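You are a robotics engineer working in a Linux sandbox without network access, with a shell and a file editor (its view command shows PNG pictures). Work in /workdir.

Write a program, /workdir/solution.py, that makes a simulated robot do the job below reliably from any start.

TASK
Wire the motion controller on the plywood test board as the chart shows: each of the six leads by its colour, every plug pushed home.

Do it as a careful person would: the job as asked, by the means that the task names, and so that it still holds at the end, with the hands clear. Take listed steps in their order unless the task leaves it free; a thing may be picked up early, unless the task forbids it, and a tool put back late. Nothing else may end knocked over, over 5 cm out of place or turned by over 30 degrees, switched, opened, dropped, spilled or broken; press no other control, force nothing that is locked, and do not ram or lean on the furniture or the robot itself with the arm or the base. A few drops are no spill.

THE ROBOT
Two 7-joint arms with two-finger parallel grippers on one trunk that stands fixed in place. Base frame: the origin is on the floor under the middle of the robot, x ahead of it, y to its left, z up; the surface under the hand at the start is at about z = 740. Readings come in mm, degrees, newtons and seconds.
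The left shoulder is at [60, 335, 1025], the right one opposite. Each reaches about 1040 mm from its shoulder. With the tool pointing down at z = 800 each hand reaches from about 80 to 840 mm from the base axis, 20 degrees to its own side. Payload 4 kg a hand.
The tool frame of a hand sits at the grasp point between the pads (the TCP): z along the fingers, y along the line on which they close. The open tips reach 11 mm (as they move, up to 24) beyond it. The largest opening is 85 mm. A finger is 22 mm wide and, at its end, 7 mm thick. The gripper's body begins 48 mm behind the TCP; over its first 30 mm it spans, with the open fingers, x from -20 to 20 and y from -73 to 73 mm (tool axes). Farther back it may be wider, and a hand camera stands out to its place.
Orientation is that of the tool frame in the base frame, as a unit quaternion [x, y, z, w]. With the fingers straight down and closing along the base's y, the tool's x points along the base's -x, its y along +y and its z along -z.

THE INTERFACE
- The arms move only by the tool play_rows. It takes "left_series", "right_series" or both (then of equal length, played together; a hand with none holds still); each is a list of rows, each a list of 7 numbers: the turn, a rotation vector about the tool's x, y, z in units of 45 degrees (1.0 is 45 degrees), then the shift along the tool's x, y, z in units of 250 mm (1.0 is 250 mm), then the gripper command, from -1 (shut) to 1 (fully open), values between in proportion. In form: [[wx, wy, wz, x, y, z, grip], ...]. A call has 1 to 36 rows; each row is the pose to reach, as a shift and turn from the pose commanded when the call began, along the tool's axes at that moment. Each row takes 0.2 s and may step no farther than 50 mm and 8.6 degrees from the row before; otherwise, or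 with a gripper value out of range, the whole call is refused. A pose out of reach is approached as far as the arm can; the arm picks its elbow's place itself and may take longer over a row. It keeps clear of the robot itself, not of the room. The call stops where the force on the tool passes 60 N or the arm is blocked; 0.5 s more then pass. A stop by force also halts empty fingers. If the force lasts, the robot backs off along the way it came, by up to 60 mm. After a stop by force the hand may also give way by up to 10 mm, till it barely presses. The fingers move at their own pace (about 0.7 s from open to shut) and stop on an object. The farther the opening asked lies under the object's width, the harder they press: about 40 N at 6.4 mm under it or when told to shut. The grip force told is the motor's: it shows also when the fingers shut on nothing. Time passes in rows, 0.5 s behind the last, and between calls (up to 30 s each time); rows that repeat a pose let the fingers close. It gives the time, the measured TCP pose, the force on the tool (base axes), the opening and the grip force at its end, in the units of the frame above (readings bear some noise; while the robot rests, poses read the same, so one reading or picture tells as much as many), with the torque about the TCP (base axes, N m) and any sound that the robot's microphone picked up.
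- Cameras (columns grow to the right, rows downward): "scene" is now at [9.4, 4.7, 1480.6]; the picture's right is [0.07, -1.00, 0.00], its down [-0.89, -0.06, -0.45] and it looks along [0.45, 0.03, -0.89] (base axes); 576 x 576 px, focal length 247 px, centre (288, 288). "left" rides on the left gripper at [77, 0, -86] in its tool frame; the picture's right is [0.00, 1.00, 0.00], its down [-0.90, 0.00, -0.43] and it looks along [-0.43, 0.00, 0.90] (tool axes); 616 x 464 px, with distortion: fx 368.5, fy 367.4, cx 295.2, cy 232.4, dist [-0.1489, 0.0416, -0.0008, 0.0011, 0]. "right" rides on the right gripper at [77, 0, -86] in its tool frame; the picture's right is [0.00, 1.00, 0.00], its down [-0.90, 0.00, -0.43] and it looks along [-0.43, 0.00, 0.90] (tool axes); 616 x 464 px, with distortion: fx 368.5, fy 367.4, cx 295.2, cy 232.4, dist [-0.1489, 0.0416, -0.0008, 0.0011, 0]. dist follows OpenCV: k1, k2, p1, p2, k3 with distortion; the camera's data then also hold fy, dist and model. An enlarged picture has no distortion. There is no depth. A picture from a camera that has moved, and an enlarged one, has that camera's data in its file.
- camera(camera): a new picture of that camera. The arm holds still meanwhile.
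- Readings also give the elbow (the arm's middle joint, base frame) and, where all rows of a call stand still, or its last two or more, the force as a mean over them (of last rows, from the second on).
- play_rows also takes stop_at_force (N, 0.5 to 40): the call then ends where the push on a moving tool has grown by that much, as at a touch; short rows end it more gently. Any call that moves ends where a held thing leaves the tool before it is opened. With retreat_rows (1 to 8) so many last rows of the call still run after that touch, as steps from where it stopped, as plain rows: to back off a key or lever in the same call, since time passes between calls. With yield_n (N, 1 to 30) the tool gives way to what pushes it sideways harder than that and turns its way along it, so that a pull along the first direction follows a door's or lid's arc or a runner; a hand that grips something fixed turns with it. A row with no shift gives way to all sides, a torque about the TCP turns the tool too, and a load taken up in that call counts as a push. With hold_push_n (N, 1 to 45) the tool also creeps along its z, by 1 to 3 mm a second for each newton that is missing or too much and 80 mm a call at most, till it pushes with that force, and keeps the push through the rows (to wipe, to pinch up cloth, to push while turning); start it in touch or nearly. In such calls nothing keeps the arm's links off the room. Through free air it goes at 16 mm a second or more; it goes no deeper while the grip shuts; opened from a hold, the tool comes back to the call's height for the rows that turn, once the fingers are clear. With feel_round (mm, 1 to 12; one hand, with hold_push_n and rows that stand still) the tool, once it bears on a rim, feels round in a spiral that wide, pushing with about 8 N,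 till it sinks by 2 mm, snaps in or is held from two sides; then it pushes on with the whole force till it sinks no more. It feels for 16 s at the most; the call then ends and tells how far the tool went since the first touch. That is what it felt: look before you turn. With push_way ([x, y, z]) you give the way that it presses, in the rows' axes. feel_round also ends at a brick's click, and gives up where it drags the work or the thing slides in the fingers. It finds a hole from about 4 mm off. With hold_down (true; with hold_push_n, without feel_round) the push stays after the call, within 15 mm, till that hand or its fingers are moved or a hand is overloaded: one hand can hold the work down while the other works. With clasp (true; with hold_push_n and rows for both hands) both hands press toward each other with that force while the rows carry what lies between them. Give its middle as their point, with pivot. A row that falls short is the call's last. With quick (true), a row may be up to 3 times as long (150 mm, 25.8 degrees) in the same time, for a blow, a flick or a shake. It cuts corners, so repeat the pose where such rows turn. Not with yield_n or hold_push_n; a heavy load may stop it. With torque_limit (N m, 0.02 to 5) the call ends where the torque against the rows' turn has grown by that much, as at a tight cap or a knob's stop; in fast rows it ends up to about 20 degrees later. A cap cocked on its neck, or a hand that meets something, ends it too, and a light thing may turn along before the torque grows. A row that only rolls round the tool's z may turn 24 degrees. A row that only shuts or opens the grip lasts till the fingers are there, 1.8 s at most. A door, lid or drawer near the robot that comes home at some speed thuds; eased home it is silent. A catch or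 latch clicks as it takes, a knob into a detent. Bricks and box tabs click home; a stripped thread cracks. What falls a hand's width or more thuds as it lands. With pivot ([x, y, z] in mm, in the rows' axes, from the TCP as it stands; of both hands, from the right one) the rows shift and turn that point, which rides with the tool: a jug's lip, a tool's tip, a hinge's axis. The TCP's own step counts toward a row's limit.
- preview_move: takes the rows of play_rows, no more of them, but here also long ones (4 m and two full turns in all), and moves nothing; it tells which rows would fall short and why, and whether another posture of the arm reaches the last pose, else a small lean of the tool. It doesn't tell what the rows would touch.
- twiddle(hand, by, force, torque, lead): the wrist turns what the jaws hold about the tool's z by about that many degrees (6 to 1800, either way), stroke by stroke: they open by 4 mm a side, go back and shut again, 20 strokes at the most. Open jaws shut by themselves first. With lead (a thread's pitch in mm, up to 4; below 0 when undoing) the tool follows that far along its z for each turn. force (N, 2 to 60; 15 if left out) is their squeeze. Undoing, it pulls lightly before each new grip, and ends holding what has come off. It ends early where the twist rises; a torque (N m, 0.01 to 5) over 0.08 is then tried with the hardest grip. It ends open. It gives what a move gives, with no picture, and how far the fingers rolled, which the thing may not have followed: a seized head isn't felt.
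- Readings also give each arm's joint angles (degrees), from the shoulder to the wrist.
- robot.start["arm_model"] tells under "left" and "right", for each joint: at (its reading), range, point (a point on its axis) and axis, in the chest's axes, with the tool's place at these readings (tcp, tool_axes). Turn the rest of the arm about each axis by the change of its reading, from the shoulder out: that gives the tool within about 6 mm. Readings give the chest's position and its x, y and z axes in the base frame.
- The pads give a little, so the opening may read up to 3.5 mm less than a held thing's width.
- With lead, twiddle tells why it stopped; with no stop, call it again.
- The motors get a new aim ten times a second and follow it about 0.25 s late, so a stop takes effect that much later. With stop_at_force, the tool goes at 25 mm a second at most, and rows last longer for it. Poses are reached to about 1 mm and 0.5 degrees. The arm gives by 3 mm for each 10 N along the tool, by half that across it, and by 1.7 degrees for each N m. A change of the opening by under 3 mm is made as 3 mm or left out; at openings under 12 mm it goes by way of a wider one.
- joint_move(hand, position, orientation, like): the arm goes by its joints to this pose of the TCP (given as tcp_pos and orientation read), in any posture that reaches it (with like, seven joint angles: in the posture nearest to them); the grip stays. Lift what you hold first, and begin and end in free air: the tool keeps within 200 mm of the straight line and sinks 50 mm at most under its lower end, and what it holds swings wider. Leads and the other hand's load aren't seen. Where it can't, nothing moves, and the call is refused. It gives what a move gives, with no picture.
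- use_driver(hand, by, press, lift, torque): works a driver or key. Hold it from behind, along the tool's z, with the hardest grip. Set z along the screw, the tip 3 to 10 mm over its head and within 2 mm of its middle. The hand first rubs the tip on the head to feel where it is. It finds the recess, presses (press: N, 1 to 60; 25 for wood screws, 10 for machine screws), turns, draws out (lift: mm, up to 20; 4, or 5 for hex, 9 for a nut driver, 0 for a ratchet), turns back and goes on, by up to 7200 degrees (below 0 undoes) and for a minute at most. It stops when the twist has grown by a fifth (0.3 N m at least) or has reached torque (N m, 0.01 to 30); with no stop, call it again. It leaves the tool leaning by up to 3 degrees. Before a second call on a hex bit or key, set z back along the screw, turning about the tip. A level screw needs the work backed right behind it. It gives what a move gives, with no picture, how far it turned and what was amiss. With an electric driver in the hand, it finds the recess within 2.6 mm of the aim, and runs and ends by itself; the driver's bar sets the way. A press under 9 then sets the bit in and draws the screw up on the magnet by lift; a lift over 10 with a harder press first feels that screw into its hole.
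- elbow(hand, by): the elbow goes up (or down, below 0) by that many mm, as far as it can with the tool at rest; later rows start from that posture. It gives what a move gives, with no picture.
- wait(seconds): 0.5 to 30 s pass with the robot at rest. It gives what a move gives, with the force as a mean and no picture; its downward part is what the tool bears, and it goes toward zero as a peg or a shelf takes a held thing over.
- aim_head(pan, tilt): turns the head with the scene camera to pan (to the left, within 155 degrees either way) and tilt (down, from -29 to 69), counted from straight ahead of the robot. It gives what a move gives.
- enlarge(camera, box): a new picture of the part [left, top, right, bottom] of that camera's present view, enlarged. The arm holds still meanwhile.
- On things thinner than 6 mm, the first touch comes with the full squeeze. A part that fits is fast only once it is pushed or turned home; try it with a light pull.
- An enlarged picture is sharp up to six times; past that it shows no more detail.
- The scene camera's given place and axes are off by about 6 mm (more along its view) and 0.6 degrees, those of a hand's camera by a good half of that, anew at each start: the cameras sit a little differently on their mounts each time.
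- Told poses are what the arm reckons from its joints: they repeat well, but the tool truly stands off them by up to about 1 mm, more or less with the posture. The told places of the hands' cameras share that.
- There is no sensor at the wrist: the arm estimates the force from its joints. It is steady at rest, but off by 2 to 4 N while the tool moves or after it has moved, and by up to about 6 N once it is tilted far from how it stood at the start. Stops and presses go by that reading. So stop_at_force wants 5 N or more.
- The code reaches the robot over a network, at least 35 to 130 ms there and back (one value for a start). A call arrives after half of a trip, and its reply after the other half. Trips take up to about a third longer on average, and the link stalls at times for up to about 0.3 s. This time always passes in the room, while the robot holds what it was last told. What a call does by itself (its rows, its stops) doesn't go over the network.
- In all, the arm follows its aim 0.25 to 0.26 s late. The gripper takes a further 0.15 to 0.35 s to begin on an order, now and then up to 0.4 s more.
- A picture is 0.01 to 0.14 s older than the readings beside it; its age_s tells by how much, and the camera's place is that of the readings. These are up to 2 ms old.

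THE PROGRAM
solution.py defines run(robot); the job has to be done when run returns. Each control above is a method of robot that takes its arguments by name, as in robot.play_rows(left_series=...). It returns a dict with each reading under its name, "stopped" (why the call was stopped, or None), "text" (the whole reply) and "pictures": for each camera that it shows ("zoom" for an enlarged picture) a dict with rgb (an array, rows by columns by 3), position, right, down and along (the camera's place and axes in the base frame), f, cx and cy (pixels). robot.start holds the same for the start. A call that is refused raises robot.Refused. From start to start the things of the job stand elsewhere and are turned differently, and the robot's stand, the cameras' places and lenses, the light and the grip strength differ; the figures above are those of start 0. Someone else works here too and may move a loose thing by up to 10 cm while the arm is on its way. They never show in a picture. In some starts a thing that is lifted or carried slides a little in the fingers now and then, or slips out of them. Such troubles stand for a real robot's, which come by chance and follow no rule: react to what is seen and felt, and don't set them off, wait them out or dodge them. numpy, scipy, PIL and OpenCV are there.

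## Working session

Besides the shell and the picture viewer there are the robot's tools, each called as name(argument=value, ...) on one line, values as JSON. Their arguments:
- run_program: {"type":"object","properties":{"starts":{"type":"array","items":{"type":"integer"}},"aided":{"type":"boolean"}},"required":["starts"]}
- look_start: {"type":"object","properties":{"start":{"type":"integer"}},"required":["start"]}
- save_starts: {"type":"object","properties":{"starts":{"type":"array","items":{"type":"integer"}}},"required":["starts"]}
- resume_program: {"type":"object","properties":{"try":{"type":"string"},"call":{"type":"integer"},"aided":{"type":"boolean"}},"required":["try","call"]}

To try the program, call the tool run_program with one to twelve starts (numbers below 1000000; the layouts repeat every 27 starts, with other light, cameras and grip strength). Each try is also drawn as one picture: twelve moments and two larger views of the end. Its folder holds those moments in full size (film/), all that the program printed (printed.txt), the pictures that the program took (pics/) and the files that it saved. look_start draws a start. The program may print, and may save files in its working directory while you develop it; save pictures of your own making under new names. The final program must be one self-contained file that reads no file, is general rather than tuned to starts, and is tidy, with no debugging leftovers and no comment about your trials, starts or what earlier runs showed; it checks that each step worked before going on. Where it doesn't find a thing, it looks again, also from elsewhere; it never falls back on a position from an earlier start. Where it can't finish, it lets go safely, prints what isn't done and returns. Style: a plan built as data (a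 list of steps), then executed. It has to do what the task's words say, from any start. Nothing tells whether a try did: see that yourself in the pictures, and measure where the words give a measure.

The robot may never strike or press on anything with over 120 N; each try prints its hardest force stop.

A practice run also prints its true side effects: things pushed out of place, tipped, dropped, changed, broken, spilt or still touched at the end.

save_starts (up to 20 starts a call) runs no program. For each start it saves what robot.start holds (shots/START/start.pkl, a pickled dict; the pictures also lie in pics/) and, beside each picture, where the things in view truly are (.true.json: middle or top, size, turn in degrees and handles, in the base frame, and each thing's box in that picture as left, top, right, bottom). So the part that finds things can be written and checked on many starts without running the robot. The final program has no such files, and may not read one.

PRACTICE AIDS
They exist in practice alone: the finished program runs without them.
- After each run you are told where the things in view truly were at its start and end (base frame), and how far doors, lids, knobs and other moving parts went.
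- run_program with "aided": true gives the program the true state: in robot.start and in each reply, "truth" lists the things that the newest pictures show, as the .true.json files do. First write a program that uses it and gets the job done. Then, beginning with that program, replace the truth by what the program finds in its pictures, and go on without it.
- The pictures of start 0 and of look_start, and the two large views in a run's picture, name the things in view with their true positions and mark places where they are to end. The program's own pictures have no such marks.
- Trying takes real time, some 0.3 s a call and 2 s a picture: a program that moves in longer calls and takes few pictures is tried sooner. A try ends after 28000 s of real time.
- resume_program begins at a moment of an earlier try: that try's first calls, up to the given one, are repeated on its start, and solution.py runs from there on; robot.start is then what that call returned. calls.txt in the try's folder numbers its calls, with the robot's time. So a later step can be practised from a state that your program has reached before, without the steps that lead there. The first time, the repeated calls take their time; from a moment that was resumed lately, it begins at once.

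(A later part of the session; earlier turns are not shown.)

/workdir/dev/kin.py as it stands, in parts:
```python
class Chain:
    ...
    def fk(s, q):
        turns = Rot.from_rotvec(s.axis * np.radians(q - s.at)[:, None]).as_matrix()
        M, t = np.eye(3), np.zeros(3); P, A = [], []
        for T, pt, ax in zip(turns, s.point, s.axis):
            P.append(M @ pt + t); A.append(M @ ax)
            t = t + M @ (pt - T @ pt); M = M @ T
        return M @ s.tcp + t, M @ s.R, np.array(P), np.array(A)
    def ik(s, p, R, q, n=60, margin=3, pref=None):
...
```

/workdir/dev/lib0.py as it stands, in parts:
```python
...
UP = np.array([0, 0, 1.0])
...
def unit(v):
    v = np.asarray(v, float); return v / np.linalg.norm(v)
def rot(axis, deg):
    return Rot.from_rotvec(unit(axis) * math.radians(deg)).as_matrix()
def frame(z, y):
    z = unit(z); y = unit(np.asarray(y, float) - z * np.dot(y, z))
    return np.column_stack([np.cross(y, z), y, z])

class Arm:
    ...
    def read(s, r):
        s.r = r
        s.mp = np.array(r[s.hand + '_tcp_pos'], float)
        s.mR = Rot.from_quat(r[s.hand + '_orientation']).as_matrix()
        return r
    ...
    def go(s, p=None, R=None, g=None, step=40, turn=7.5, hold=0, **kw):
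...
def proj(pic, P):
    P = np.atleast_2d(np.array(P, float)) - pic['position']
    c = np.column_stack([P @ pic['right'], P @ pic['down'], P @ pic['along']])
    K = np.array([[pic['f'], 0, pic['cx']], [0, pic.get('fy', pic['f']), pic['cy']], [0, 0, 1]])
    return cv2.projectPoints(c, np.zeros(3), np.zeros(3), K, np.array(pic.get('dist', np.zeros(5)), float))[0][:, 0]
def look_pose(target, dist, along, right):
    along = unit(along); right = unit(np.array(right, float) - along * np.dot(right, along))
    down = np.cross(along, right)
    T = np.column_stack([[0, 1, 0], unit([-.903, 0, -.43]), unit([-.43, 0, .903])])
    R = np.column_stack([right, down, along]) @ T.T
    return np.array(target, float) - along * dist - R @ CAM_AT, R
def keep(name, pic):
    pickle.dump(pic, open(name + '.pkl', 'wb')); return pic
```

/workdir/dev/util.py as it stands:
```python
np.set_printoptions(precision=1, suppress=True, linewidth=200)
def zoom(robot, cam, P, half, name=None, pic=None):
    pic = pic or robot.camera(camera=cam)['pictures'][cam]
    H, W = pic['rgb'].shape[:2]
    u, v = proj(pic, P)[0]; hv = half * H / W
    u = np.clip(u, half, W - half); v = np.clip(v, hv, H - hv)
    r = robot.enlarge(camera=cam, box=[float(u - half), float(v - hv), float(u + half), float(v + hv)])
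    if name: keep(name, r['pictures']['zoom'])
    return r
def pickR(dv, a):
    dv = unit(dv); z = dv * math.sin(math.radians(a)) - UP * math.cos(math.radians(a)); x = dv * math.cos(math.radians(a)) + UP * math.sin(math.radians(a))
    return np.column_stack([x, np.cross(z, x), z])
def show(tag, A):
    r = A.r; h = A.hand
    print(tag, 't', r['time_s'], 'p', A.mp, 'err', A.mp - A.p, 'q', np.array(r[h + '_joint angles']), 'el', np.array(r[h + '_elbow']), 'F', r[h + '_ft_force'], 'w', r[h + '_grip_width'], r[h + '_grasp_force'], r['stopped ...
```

View /workdir/out/a.png

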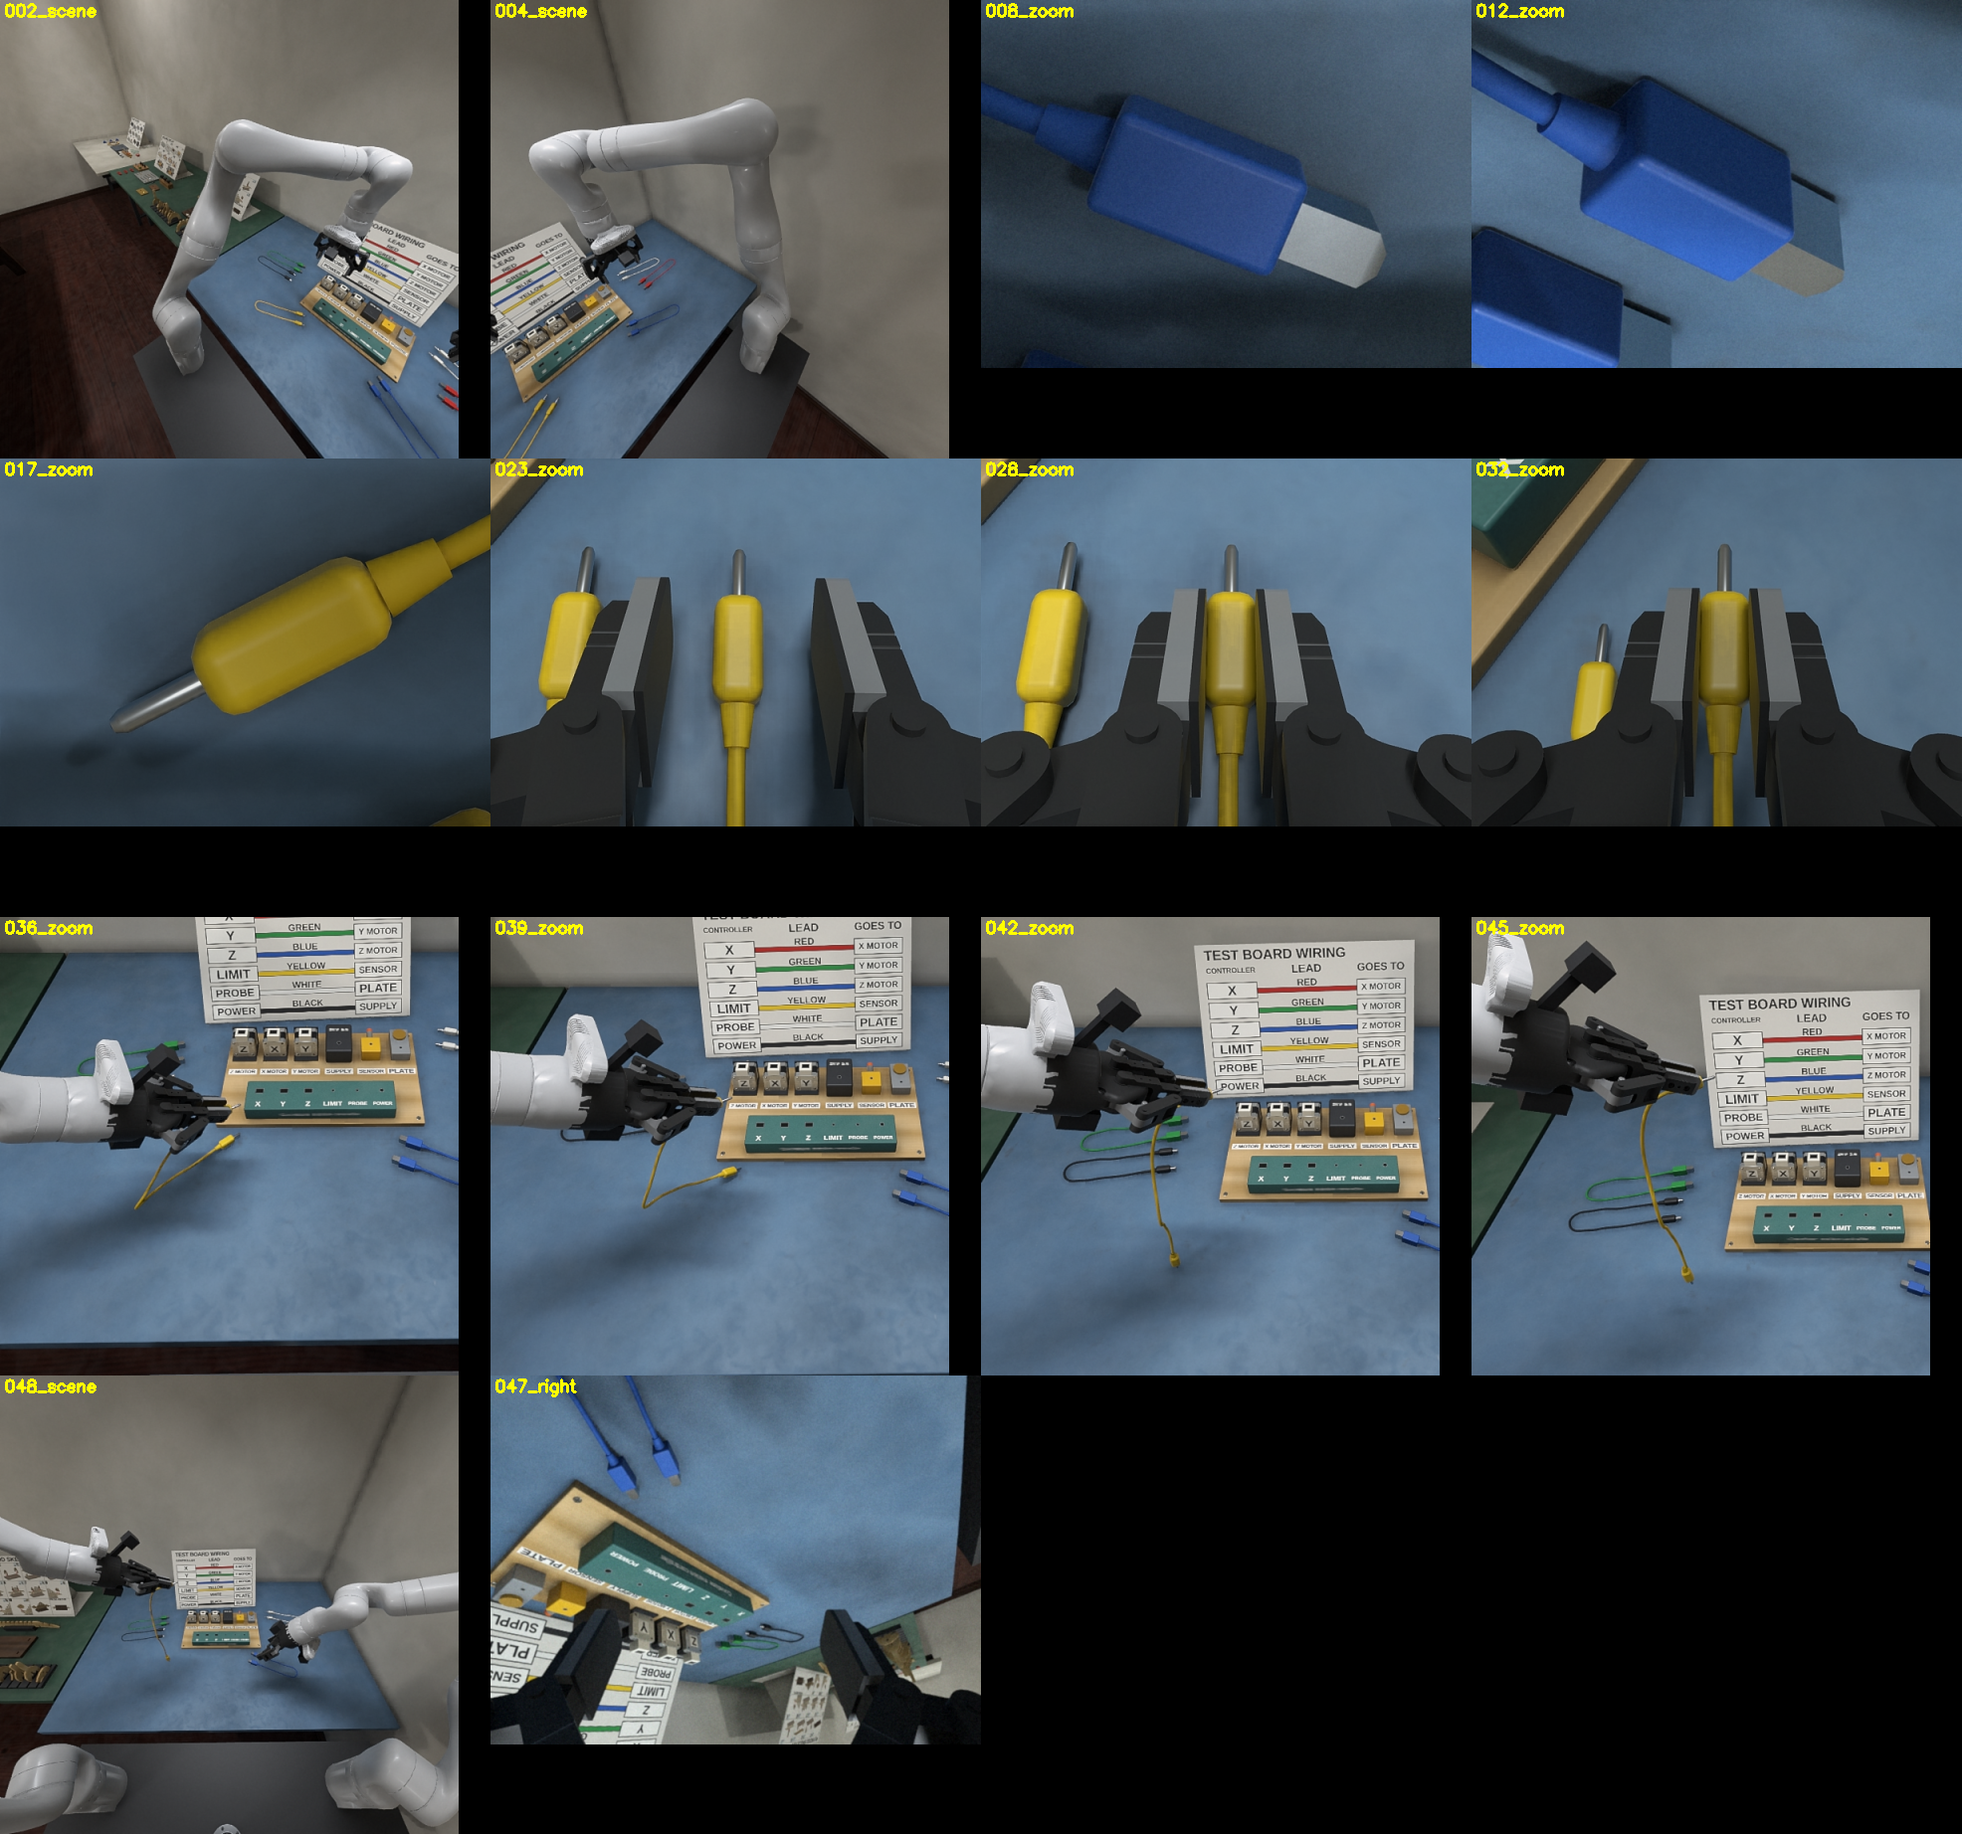

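```bash
cd /workdir; cat >> dev/util.py <<'E'
def best_posture(K, hand, p, R, q0, wall=-575, n=25):
    rng = np.random.default_rng(0); best = None
    for i in range(n):
        seed = q0 + rng.normal(0, 40 if i else 0, 7)
        q, e = K.ik(np.array(p, float), R, np.clip(seed, K.lo + 3, K.hi - 3))
        if e: continue
        P = K.fk(q)[2]
        if P[3][1] < wall + 110 or P[5][1] < wall + 80: continue
        c = np.abs(q - q0).sum() / 100 + (np.maximum(0, 25 - np.minimum(q - K.lo, K.hi - q)) ** 2).sum() / 200 - P[3][2] / 100
        if best is None or c < best[0]: best = (c, q)
    return None if best is None else best[1]
def jgo(A, K, p, R, wall=-575):
    q = best_posture(K, A.hand, p, R, np.array(A.robot_last()[A.hand + '_joint angles']) if hasattr(A, 'robot_last') else np.array(A.r[A.hand + '_joint angles']), wall)
    if q is None: print('no posture', p); return None
    try:
        r = A.read(A.robot.joint_move(hand=A.hand, position=[float(v) for v in p], orientation=[float(v) for v in Rot.from_matrix(R).as_quat()], like=[float(v) for v in q]))
    except A.robot.Refused as e:
        print('refused', e); return None
    A.p, A.R = np.array(p, float), R
    print('   like', q); show('jm', A); return r
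E
cat > dev/e3.py <<'E'
def run(robot):
    L, Rr = Arm(robot, 'left'), Arm(robot, 'right')
    KL, KR = Chain(robot.start, 'left'), Chain(robot.start, 'right')
    jgo(Rr, KR, [330, -300, 1150], frame([0.5, 0, -1], [0, 1, 0]))
    L.go(g=85)
    n = 0
    C = np.array([620, 30, 780])
    for yaw, el, dist, dy in [(0, 70, 330, 0), (0, 45, 300, 0), (-40, 60, 300, 0), (-80, 60, 330, 0), (35, 60, 300, 0), (0, 60, 200, 90), (0, 60, 200, -90), (-45, 50, 200, 80), (30, 50, 200, -80), (-90, 65, 220, 60)]:
        h = rot(UP, yaw)
        along = h @ [math.cos(math.radians(el)), 0, -math.sin(math.radians(el))]
        p, R = look_pose(C + [0, dy, 0] + h @ [15, 0, 0], dist, along, h @ [0, 1, 0])
        if jgo(L, KL, p, R) is None: continue
        pic = robot.camera(camera='left')['pictures']['left']
        pic['tcp'], pic['R'] = L.mp, L.mR; keep(f'w{n}', pic)
        if dist > 250:
            for k, y in enumerate([110, -50]):
                z = zoom(robot, 'left', [620, y, 780], 130, pic=pic)['pictures']['zoom']; z['tcp'], z['R'] = L.mp, L.mR; keep(f'z{n}_{k}', z)
        else:
            z = zoom(robot, 'left', C + [0, dy, 0], 180, pic=pic)['pictures']['zoom']; z['tcp'], z['R'] = L.mp, L.mR; keep(f'z{n}_0', z)
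        n += 1
    # look at the left gripper with the scene camera and the right hand
    robot.aim_head(pan=0, tilt=20)
    for k, (z, y) in enumerate([([0, -1, 0], [1, 0, 0]), ([0, -1, 0], [0, 0, 1])]):
        for sgn in (1, -1):
            if jgo(L, KL, [500, -30, 1300], frame(z, np.array(y) * sgn)): break
        for g in (15, 30):
            L.go(g=g, hold=1)
            z = zoom(robot, 'scene', [500, 60, 1300], 75)['pictures']['zoom']; z['tcp'], z['R'] = L.mp, L.mR; keep(f'g{k}_{g}', z)
E
cat dev/lib0.py dev/kin.py dev/util.py dev/e3.py > solution.py
```

```text
(no output)
```

run_program(starts=[0])

```text
start 0: the program ran to its end; ended at 86 s after 52 calls; force stops 0; side effects: none; picture: runs/005_start0/film.png
truly, at the start (base frame, mm): red lead middle [602.0, -369.0, 743.0]; red plug middle [575.0, -267.0, 747.0], turned -83.0 degrees; red plug middle [615.0, -264.0, 747.0], turned -76.0 degrees; green lead middle [656.0, 414.0, 743.0]; green plug middle [654.0, 309.0, 747.0], turned -74.0 degrees; green plug middle [694.0, 317.0, 747.0], turned -72.0 degrees; blue lead middle [420.0, -217.0, 743.0]; blue plug middle [440.0, -114.0, 747.0], turned -109.0 degrees; blue plug middle [477.0, -129.0, 747.0], turned -102.0 degrees; yellow lead middle [407.0, 255.0, 743.0]; yellow plug middle [439.0, 154.0, 746.0], turned -57.0 degrees; yellow plug middle [474.0, 173.0, 746.0], turned -48.0 degrees; white lead middle [687.0, -325.0, 743.0]; white plug middle [692.0, -220.0, 746.0], turned -103.0 degrees; white plug middle [731.0, -230.0, 746.0], turned -87.0 degrees; black lead middle [586.0, 416.0, 743.0]
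truly, at the end (base frame, mm): red lead middle [602.0, -369.0, 743.0]; red plug middle [575.0, -267.0, 747.0], turned -83.0 degrees; red plug middle [615.0, -264.0, 747.0], turned -76.0 degrees; green lead middle [656.0, 414.0, 743.0]; green plug middle [654.0, 309.0, 747.0], turned -74.0 degrees; green plug middle [694.0, 317.0, 747.0], turned -72.0 degrees; blue lead middle [420.0, -217.0, 743.0]; blue plug middle [440.0, -114.0, 747.0], turned -109.0 degrees; blue plug middle [477.0, -129.0, 747.0], turned -102.0 degrees; yellow lead middle [407.0, 255.0, 743.0]; yellow plug middle [439.0, 154.0, 746.0], turned -57.0 degrees; yellow plug middle [474.0, 173.0, 746.0], turned -48.0 degrees; white lead middle [687.0, -325.0, 743.0]; white plug middle [692.0, -220.0, 746.0], turned -103.0 degrees; white plug middle [731.0, -230.0, 746.0], turned -87.0 degrees; black lead middle [586.0, 416.0, 743.0]
2.1 -29.1  38.4  19.2  97.2 142.4] el [ 372.9  226.  1285.9] F [-1.3, 0.2, -0.6] w 85.1 0.1 None []
   like [ 23.1  31.3 -25.4  92.4  35.4  49.5 115.2]
jm t 10.2 p [524.1  30.  936.7] err [-0.1  0.  -0.1] q [ 23.1  31.3 -25.4  92.3  35.5  49.7 115.3] el [ 261.9  251.  1385.9] F [-0.9, 0.1, -2.0] w 85.1 0.1 None []
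   like [ -0.8  53.3 -66.8  66.6  48.9  82.6 163.1]
jm t 13.8 p [580.5  63.2 960.3] err [-0.1  0.1  0.1] q [ -0.5  52.5 -64.9  66.7  47.3  81.7 163.6] el [ 390.1  342.  1285.8] F [-4.4, -1.1, -0.9] w 85.1 0.1 None []
   like [ 37.5  43.1  36.8  59.6 151.3 -82.9  74.3]
jm t 24.8 p [608.3  95.5 986.2] err [-0.2  0.1  0.1] q [ 36.9  42.7  35.4  59.8 152.2 -82.4  74. ] el [ 294.1  162.3 1331.1] F [-1.6, -1.1, -0.7] w 85.1 0.1 None []
   like [ 52.6  48.7  44.5  56.6 151.7 -82.3 -52. ]
jm t 32.4 p [577.7   0.6 960.2] err [-0.2  0.1  0. ] q [ 53.4  49.3  46.8  56.6 150.1 -83.  -51.2] el [ 258.1   75.8 1295.8] F [-1.5, 1.4, -0.8] w 85.1 0.0 None []
   like [ 40.7  48.1  38.3  73.7 150.2 -63.5  -0.8]
jm t 36.1 p [618.7 119.7 874.1] err [ 0.1 -0.3  0.5] q [ 40.6  48.1  38.2  73.6 150.3 -63.6  -1. ] el [ 304.1  129.9 1302.8] F [-2.0, 0.5, -1.1] w 85.1 0.0 None []
   like [ 48.6  60.   38.3  46.2 148.9 -77.4 -22. ]
jm t 38.4 p [618.3 -60.3 873. ] err [-0.3 -0.3 -0.6] q [ 49.   60.3  39.3  46.2 148.1 -77.6 -22.1] el [ 305.9   56.9 1229.9] F [-1.7, 0.9, -0.8] w 85.1 0.0 None []
   like [ 32.   39.8  24.7  88.3 147.4 -46.2  51.9]
jm t 43.2 p [608.  122.3 870. ] err [ 0.3 -0.   0.7] q [ 31.5  39.7  24.   88.4 147.7 -45.8  51.5] el [ 294.   194.1 1347.2] F [-1.4, 0.3, -2.5] w 85.1 0.1 None []
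   like [ 58.9  59.4  46.   55.  153.  -69.9 -55.3]
jm t 49.6 p [605.  -59.3 869.7] err [ 0.1 -0.6  0.4] q [ 59.5  59.8  47.7  55.  151.4 -70.3 -54.6] el [ 251.9   17.9 1232.1] F [-2.2, 1.9, -2.4] w 85.1 0.1 None []
   like [ 39.7  51.2  37.7  62.2 150.9 -75.4  84.2]
jm t 58.0 p [619.9  92.1 892.9] err [-0.1  0.4  0.1] q [ 39.2  50.9  36.6  62.4 151.6 -74.9  83.9] el [ 318.8  126.8 1287. ] F [-0.9, -1.1, -0.2] w 85.1 0.0 None []
   like [ 28.2  22.4  31.1  91.6  79.7 -95.  110.7]
jm t 64.2 p [ 499.6  -30.1 1300.3] err [-0.4 -0.1  0.3] q [ 26.3  21.9  28.2  91.7  80.5 -93.7 110.9] el [ 206.   264.9 1414. ] F [-3.1, -0.9, -2.9] w 85.1 0.0 None []
   like [  28.3   22.5   31.3   91.6   79.7  -95.1 -159.3]
jm t 82.4 p [ 499.7  -30.3 1300.3] err [-0.3 -0.3  0.3] q [  26.    22.    27.8   91.6   80.6  -93.8 -158.9] el [ 207.1  265.  1413.9] F [-6.0, 0.0, -0.1] w 30.5 0.1 None []
```

```bash
cd /workdir; cat > dev/pk.py <<'E'
import sys,cv2,numpy as np,pickle
out,n,sc=sys.argv[1],int(sys.argv[2]),float(sys.argv[3])
ims=[]
for f in sys.argv[4:]:
    im=np.ascontiguousarray(pickle.load(open(f,'rb'))['rgb'][...,::-1])
    im=cv2.resize(im,None,fx=sc,fy=sc,interpolation=cv2.INTER_AREA if sc<1 else cv2.INTER_CUBIC)
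    cv2.putText(im,f.split('/')[-1][:-4],(4,16),0,0.55,(0,255,255),2)
    ims.append(im)
H=max(i.shape[0] for i in ims);W=max(i.shape[1] for i in ims)
ims=[cv2.copyMakeBorder(i,0,H-i.shape[0],0,W-i.shape[1],0) for i in ims]
while len(ims)%n: ims.append(np.zeros_like(ims[0]))
cv2.imwrite(out,np.vstack([np.hstack(ims[i:i+n]) for i in range(0,len(ims),n)]))
E
R=runs/005_start0; python3 dev/pk.py out/a.png 3 1 $R/z{0_0,0_1,1_0,1_1,3_0,5_0,6_0,8_0,9_0}.pkl;  python3 dev/pk.py out/b.png 2 1 $R/g*.pkl
```

```text
(no output)
```

View /workdir/out/a.png

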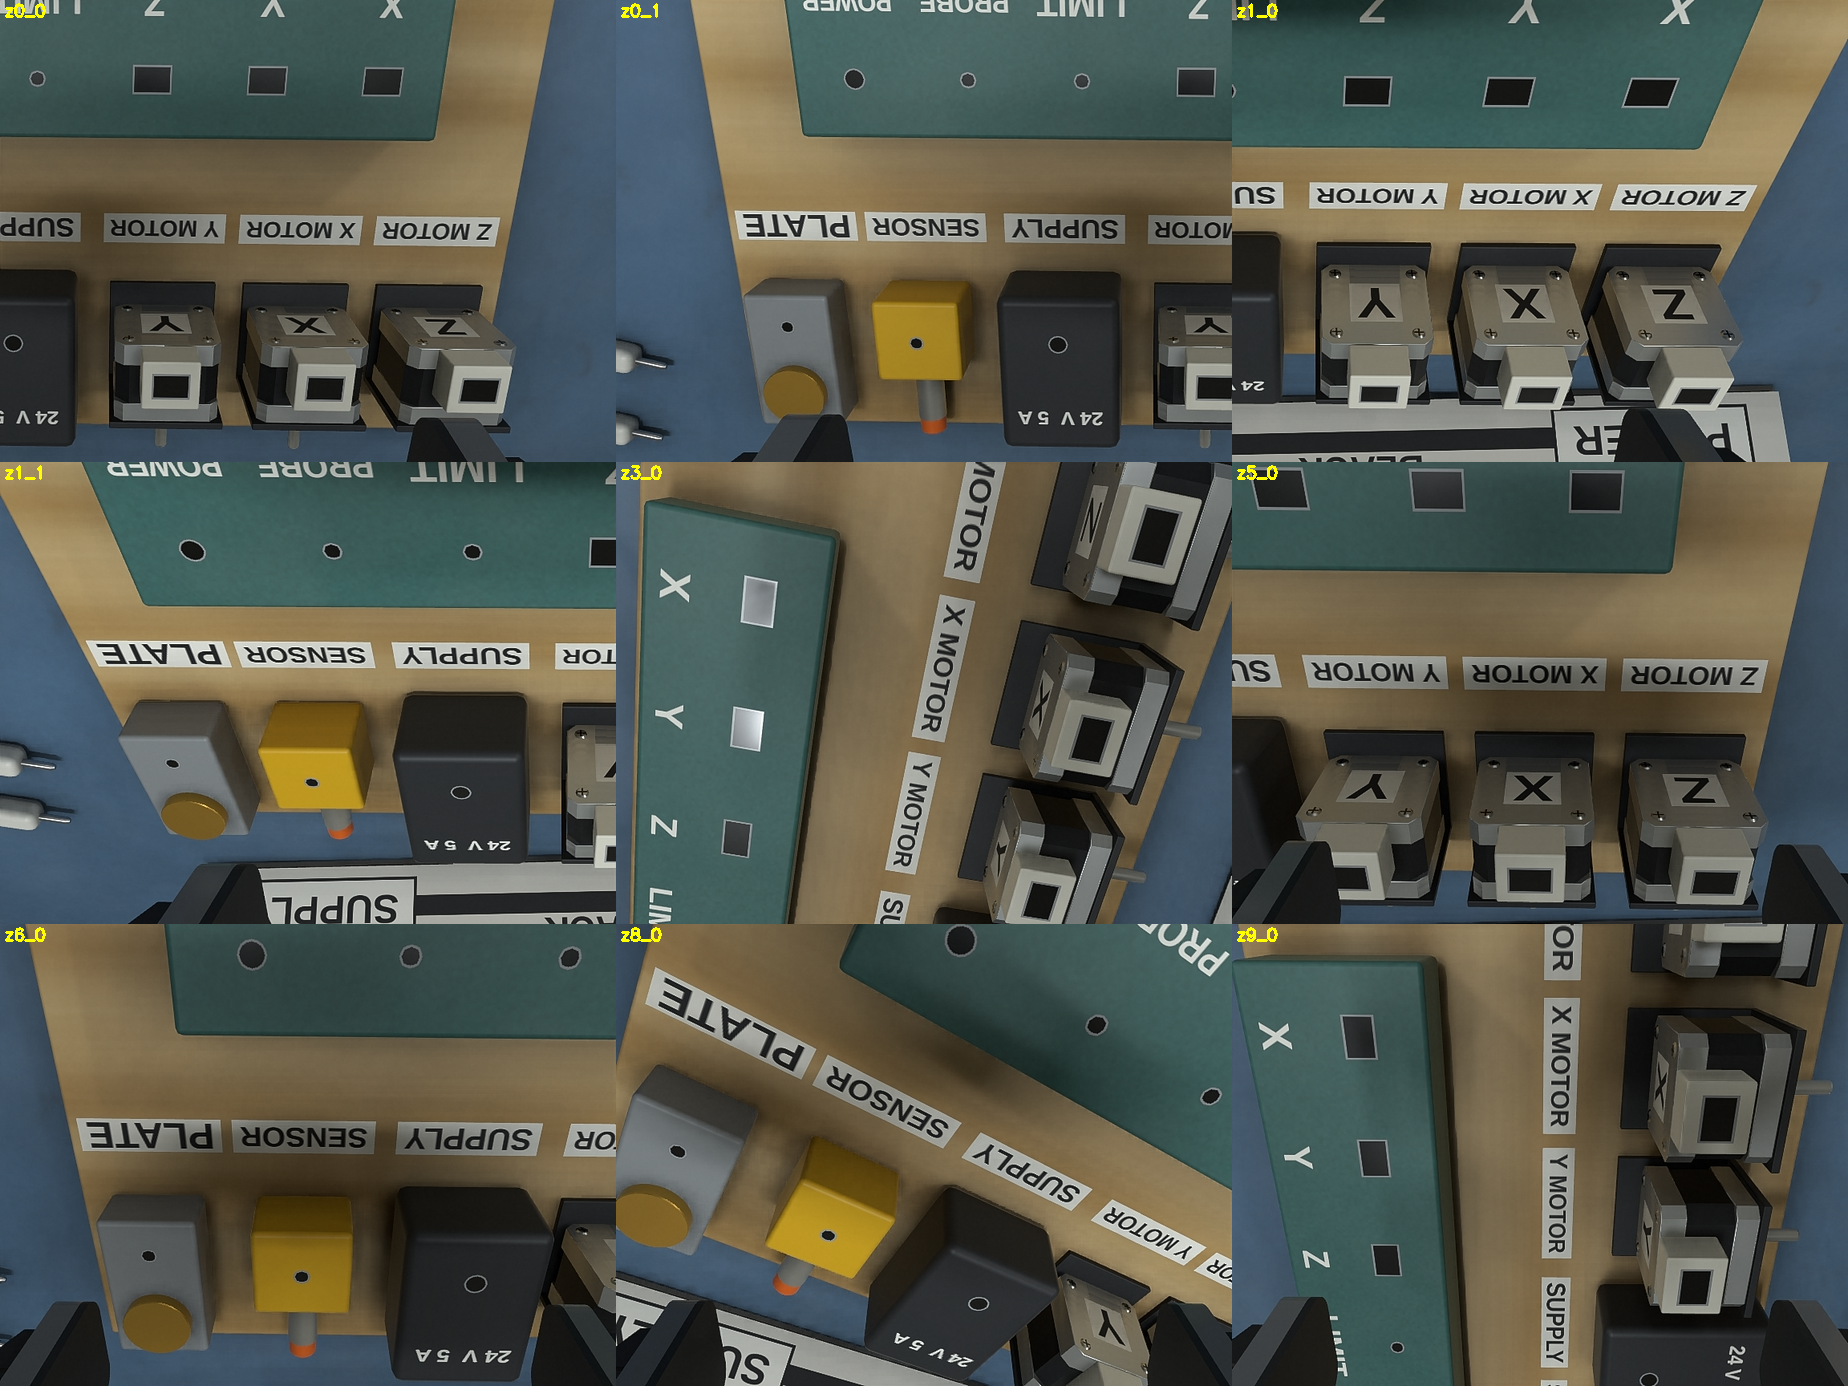

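View /workdir/out/b.png

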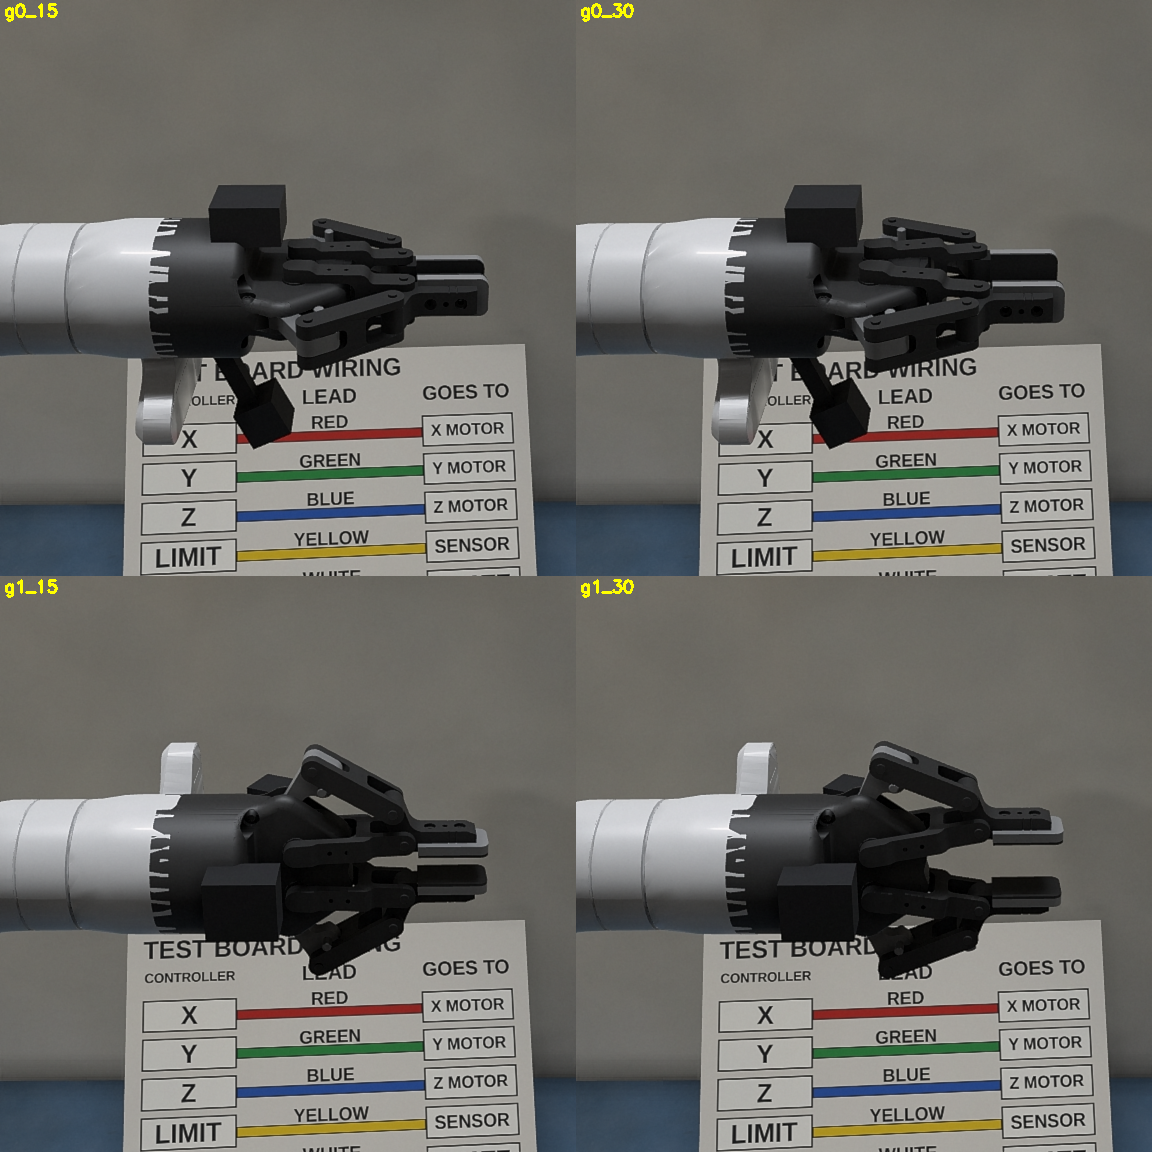

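```bash
cd /workdir; cat > dev/ba.py <<'E'
exec(open('dev/lib0.py').read())
import glob
from scipy.optimize import least_squares
from scipy.ndimage import map_coordinates, gaussian_filter
np.set_printoptions(precision=2,suppress=True,linewidth=200)
R='runs/005_start0/'
pics={f.split('/')[-1][:-4]:pickle.load(open(f,'rb')) for f in sorted(glob.glob(R+'z*.pkl'))}
obs={'z0_0':dict(LIMIT=(37,78),Z=(152,80),Y=(267,81),X=(383,82),SUPPLY=(13,343),YM=(170,386),XM=(325,388),ZM=(480,391)),
'z0_1':dict(POWER=(238,79),PROBE=(352,80),LIMIT=(466,81),Z=(580,82),PLATE=(171,326),SENSOR=(300,343),SUPPLY=(442,344)),
'z3_0':dict(X=(143,140),Y=(131,267),Z=(121,377),ZM=(541,75),XM=(476,277),YM=(428,440)),
'z8_0':dict(POWER=(344,16),PROBE=(481,101),LIMIT=(595,172),PLATE=(62,227),SENSOR=(212,311),SUPPLY=(362,380)),
'z1_0':dict(Z=(135,92),Y=(276,92),X=(418,93),YM=(149,394),XM=(305,394),ZM=(462,395)),
'z1_1':dict(POWER=(192,88),PROBE=(333,89),LIMIT=(472,90),PLATE=(172,301),SENSOR=(312,320),SUPPLY=(461,330))}
names=['X','Y','Z','LIMIT','PROBE','POWER','ZM','XM','YM','SUPPLY','SENSOR','PLATE']
def fix(pic,m):
    A=np.column_stack([pic['right'],pic['down'],pic['along']])
    B=A@Rot.from_rotvec(m[3:]/100).as_matrix()
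    return dict(pic,position=pic['position']+A@m[:3],right=B[:,0],down=B[:,1],along=B[:,2])
def res(x):
    P=dict(zip(names,x[6:].reshape(-1,3))); out=[]
    for k,o in obs.items():
        pic=fix(pics[k],x[:6])
        for n,uv in o.items(): out+=list((proj(pic,P[n])[0]-uv)*np.linalg.norm(P[n]-pic['position'])/pic['f'])
    return np.r_[out,x[:3]/50,x[3:6]/10]
x=np.r_[np.zeros(6),np.tile([600,0,780.],12)]
x=least_squares(res,x).x; print(x[:6],'\n',x[6:].reshape(-1,3),res(x).std())
def rect(pic,P,half=14,s=0.1):
    g=np.arange(-half,half+s/2,s); X,Y=np.meshgrid(g,g,indexing='ij')
    uv=proj(pic,np.c_[X.ravel()+P[0],Y.ravel()+P[1],np.full(X.size,P[2])]).reshape(*X.shape,2).astype('f4')
    return cv2.remap(pic['rgb'],uv[...,0],uv[...,1],cv2.INTER_CUBIC),uv
for it in range(2):
  tiles=[]; new={}
  P=dict(zip(names,x[6:].reshape(-1,3)))
  for n in names:
    row=[]
    for k,pic0 in pics.items():
        pic=fix(pic0,x[:6]); im,uv=rect(pic,P[n],10)
        if uv.min()<0 or uv[...,0].max()>615 or uv[...,1].max()>461: continue
        g=gaussian_filter(im.astype(float),(1.5,1.5,0)); gm=np.sqrt((np.gradient(g,axis=0)**2+np.gradient(g,axis=1)**2).sum(2))**.5
        h=(70,85) if n in('X','Y','Z','ZM','XM','YM') else (48,48)
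        best=[]
        c=100
        for i in range(-12,13):
            for j in range(-12,13):
                a=gm[c+i-h[0]:c+i+h[0]+1,c+j-h[1]:c+j+h[1]+1]; b=a[::-1,::-1]
                best.append((np.corrcoef(a.ravel(),b.ravel())[0,1],i,j))
        sc,i,j=max(best)
        if sc>0.7: new.setdefault(k,{})[n]=uv[c+i,c+j]
        row.append(cv2.resize(im,(150,150)))
    tiles.append(np.hstack((row+[np.zeros((150,150,3),'u1')]*10)[:10]))
  obs=new
  x=least_squares(res,x,loss='soft_l1',f_scale=.3).x; print(x[:6],'\n',x[6:].reshape(-1,3),res(x).std())
cv2.imwrite('out/a.png',np.vstack(tiles)[...,::-1])
P=dict(zip(names,x[6:].reshape(-1,3)))
for k,o in obs.items():
    pic=fix(pics[k],x[:6]); print(k,np.mean([(proj(pic,P[n])[0]-uv)*np.linalg.norm(P[n]-pic['position'])/pic['f'] for n,uv in o.items()],0),len(o))
pickle.dump(x,open('out/ba.pkl','wb'))
E
python3 dev/ba.py
```

```text
[ 0.94 -0.81  8.35  0.03 -0.81  0.77] 
 [[ 562.11  132.69  782.63]
 [ 561.54   91.09  782.01]
 [ 560.93   49.66  782.08]
 [ 560.25    8.04  781.57]
 [ 559.68  -33.41  781.39]
 [ 559.07  -75.12  781.18]
 [ 671.84  171.53  811.78]
 [ 670.72  114.28  811.35]
 [ 670.43   56.9   811.04]
 [ 663.11   -4.32  787.  ]
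 [ 665.73  -63.72  779.07]
 [ 660.18 -118.53  773.62]] 0.3143062008491939
[ 0.02 -0.14  7.11  0.24 -0.48  0.16] 
 [[ 561.09  132.63  782.37]
 [ 560.86   91.    782.13]
 [ 560.43   49.42  781.88]
 [ 560.09    7.7   781.55]
 [ 559.83  -34.06  781.48]
 [ 559.59  -76.    781.01]
 [ 670.39  172.34  812.51]
 [ 669.86  114.84  812.24]
 [ 669.58   57.36  811.65]
 [ 663.36   -4.19  787.29]
 [ 666.76  -63.71  779.08]
 [ 662.11 -119.1   772.95]] 0.40067764441614684
[ 0.05 -0.11  7.3   0.25 -0.48  0.1 ] 
 [[ 561.12  132.49  782.35]
 [ 560.85   90.97  782.01]
 [ 560.44   49.42  781.83]
 [ 560.19    7.7   781.55]
 [ 559.95  -34.07  781.42]
 [ 559.72  -76.01  781.  ]
 [ 670.34  172.32  812.47]
 [ 669.87  114.82  812.13]
 [ 669.56   57.39  811.62]
 [ 663.38   -4.19  787.21]
 [ 666.8   -63.63  779.06]
 [ 662.43 -119.11  772.85]] 0.3787581159929165
z0_0 [-0.27  0.02] 7
z1_0 [ 0.68 -0.06] 6
z3_0 [0.1  0.09] 5
z9_0 [-0.03 -0.01] 6
z2_0 [-0.39 -1.45] 1
z7_0 [0.16 0.81] 1
z0_1 [-0.18  0.02] 7
z1_1 [ 0.75 -0.05] 6
z3_1 [0.02 0.07] 7
z2_1 [-0.39 -1.36] 2
z8_0 [-0.39  0.3 ] 4
z6_0 [ 0.01 -0.29] 3
```

View /workdir/out/a.png

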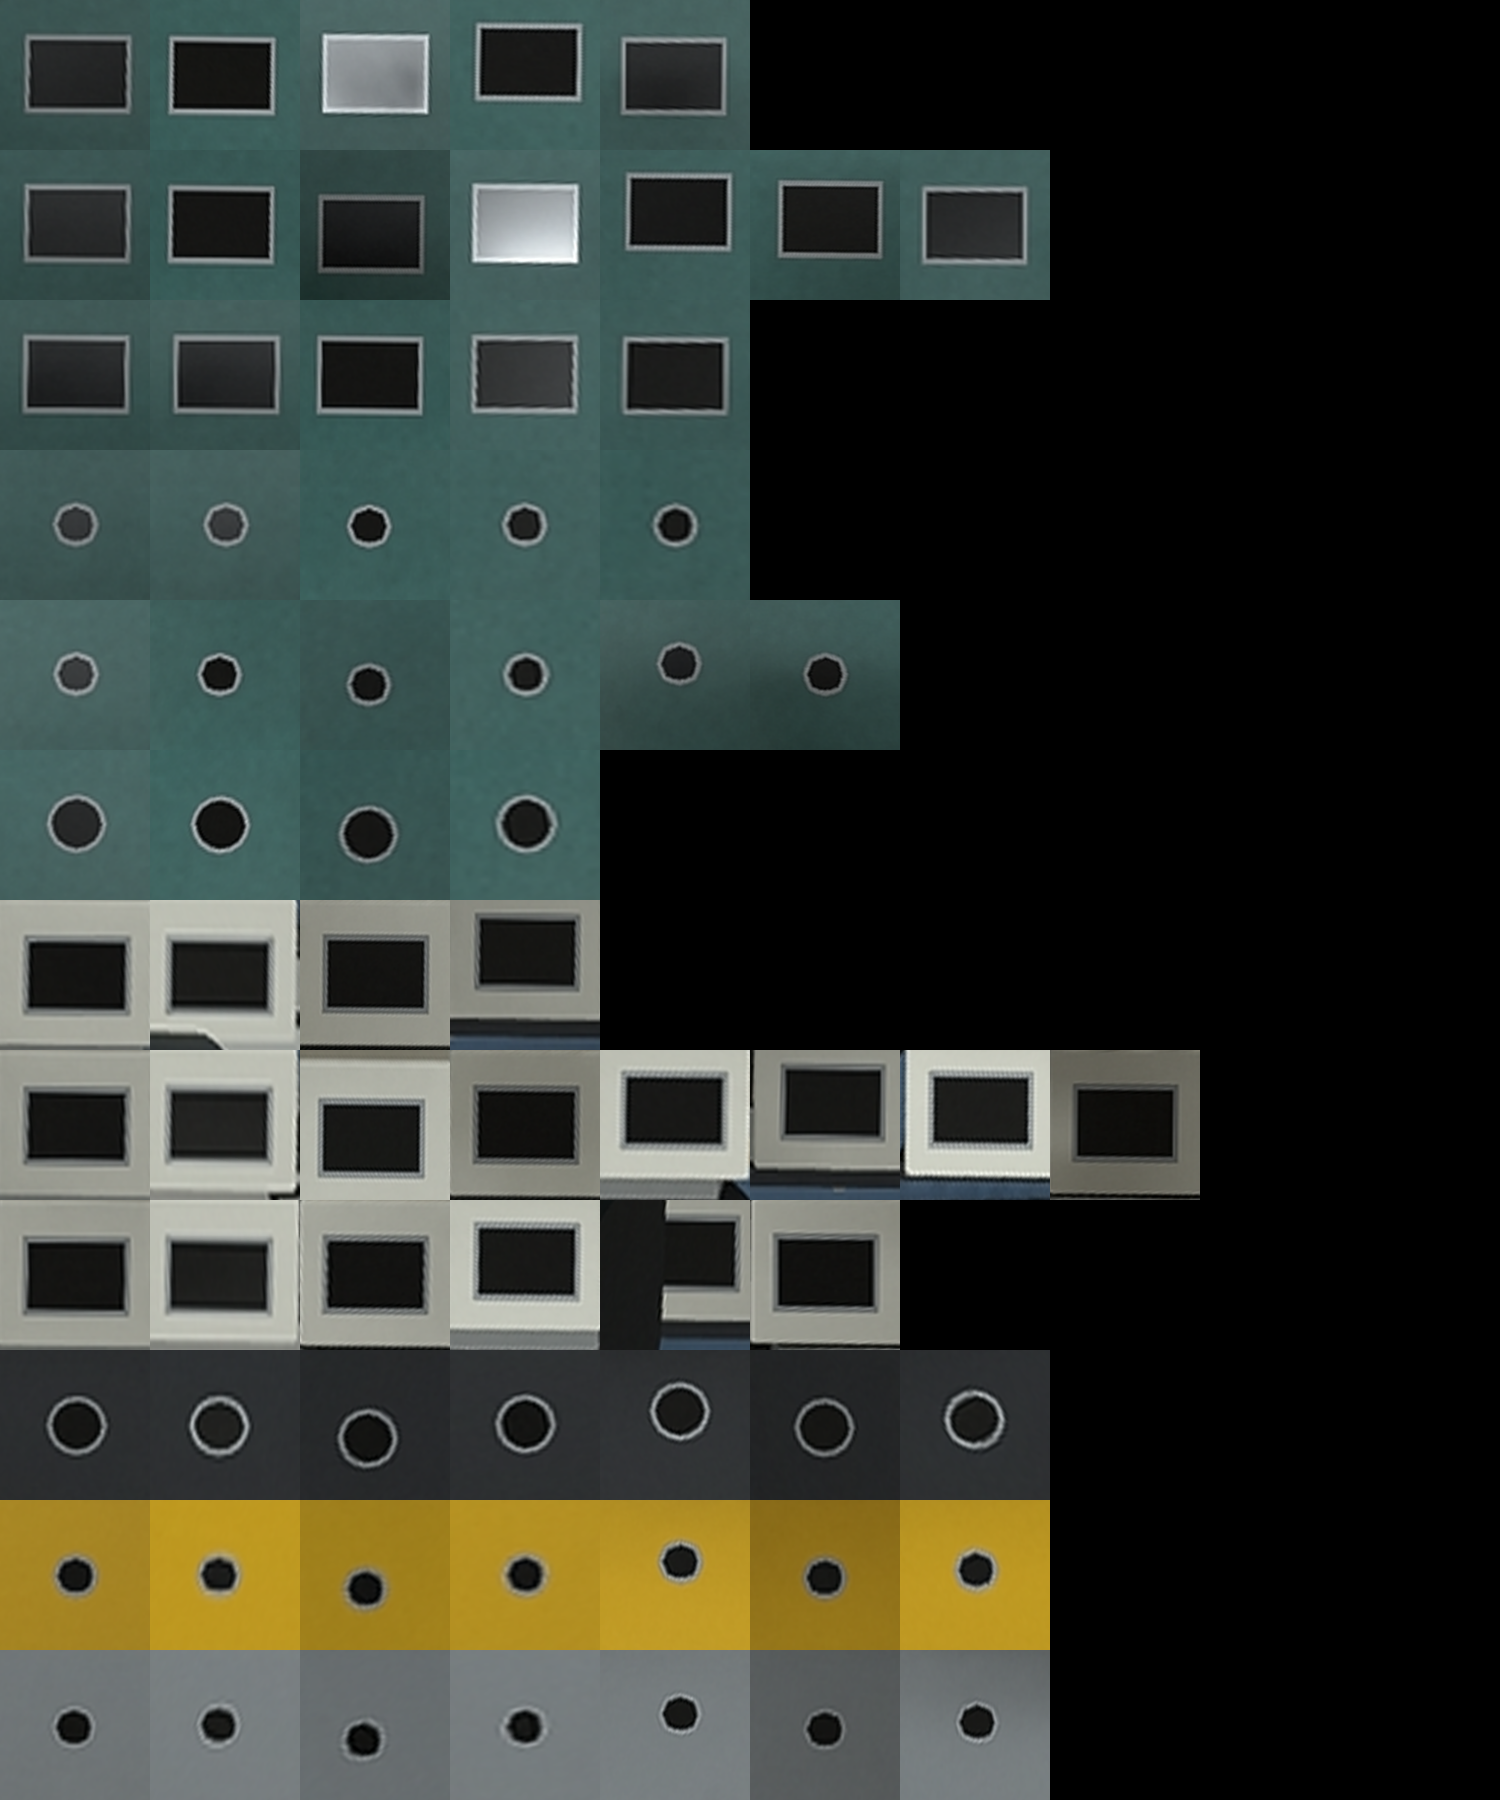

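```bash
cd /workdir; cat > dev/t2.py <<'E'
exec(open('dev/lib0.py').read())
def fix(pic,m):
    A=np.column_stack([pic['right'],pic['down'],pic['along']])
    B=A@Rot.from_rotvec(m[3:]/100).as_matrix()
    return dict(pic,position=pic['position']+A@m[:3],right=B[:,0],down=B[:,1],along=B[:,2])
m=np.array([0,0,6,.25,-.48,.1])
def rect(pic,P,d,s=0.08):
    d=unit(d); w=np.cross(UP,d)
    a=np.arange(-35,35,s); b=np.arange(-12,12,s); B,A=np.meshgrid(b,a,indexing='ij')
    Q=np.array(P)+A[...,None]*d-B[...,None]*w
    uv=proj(pic,Q.reshape(-1,3)).reshape(*A.shape,2).astype('f4')
    im=cv2.remap(pic['rgb'],uv[...,0],uv[...,1],cv2.INTER_CUBIC)
    im=np.clip(im*1.6,0,255).astype('u1')
    for x in range(-35,35,5):
        u=int((x+35)/s); cv2.line(im,(u,0),(u,15),(255,255,0)); cv2.putText(im,str(x),(u+2,28),0,.4,(255,255,0))
        im[::6,u]=255
    for y in range(-10,11,2):
        v=int((y+12)/s); cv2.line(im,(0,v),(15,v),(255,255,0)); im[v,::12]=255
    return im
L=lambda f:pickle.load(open(f,'rb'))
ims=[rect(fix(L('runs/004_start0/yel.pkl'),m),[439,154,746],[11,-20,0]),
 rect(L('runs/004_start0/blue.pkl'),[440,-114,751],[8,20,0]),
 rect(fix(L('runs/003_start0/green_w.pkl'),m),[619,318,746],[-2,-20,0]),
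 rect(fix(L('runs/003_start0/green_w.pkl'),m),[654,309,751],[3,-22,0])]
cv2.imwrite('out/a.png',np.vstack([np.hstack(ims[:2]),np.hstack(ims[2:])])[...,::-1])
print(L('runs/004_start0/yel.pkl')['position'],L('runs/004_start0/blue.pkl')['position'],L('runs/003_start0/green_w.pkl')['position'])
E
python3 dev/t2.py
```

```text
[400.2 155.2 901.3] [ 401.5 -114.1  901.8] [606.  292.6 884.1]
```

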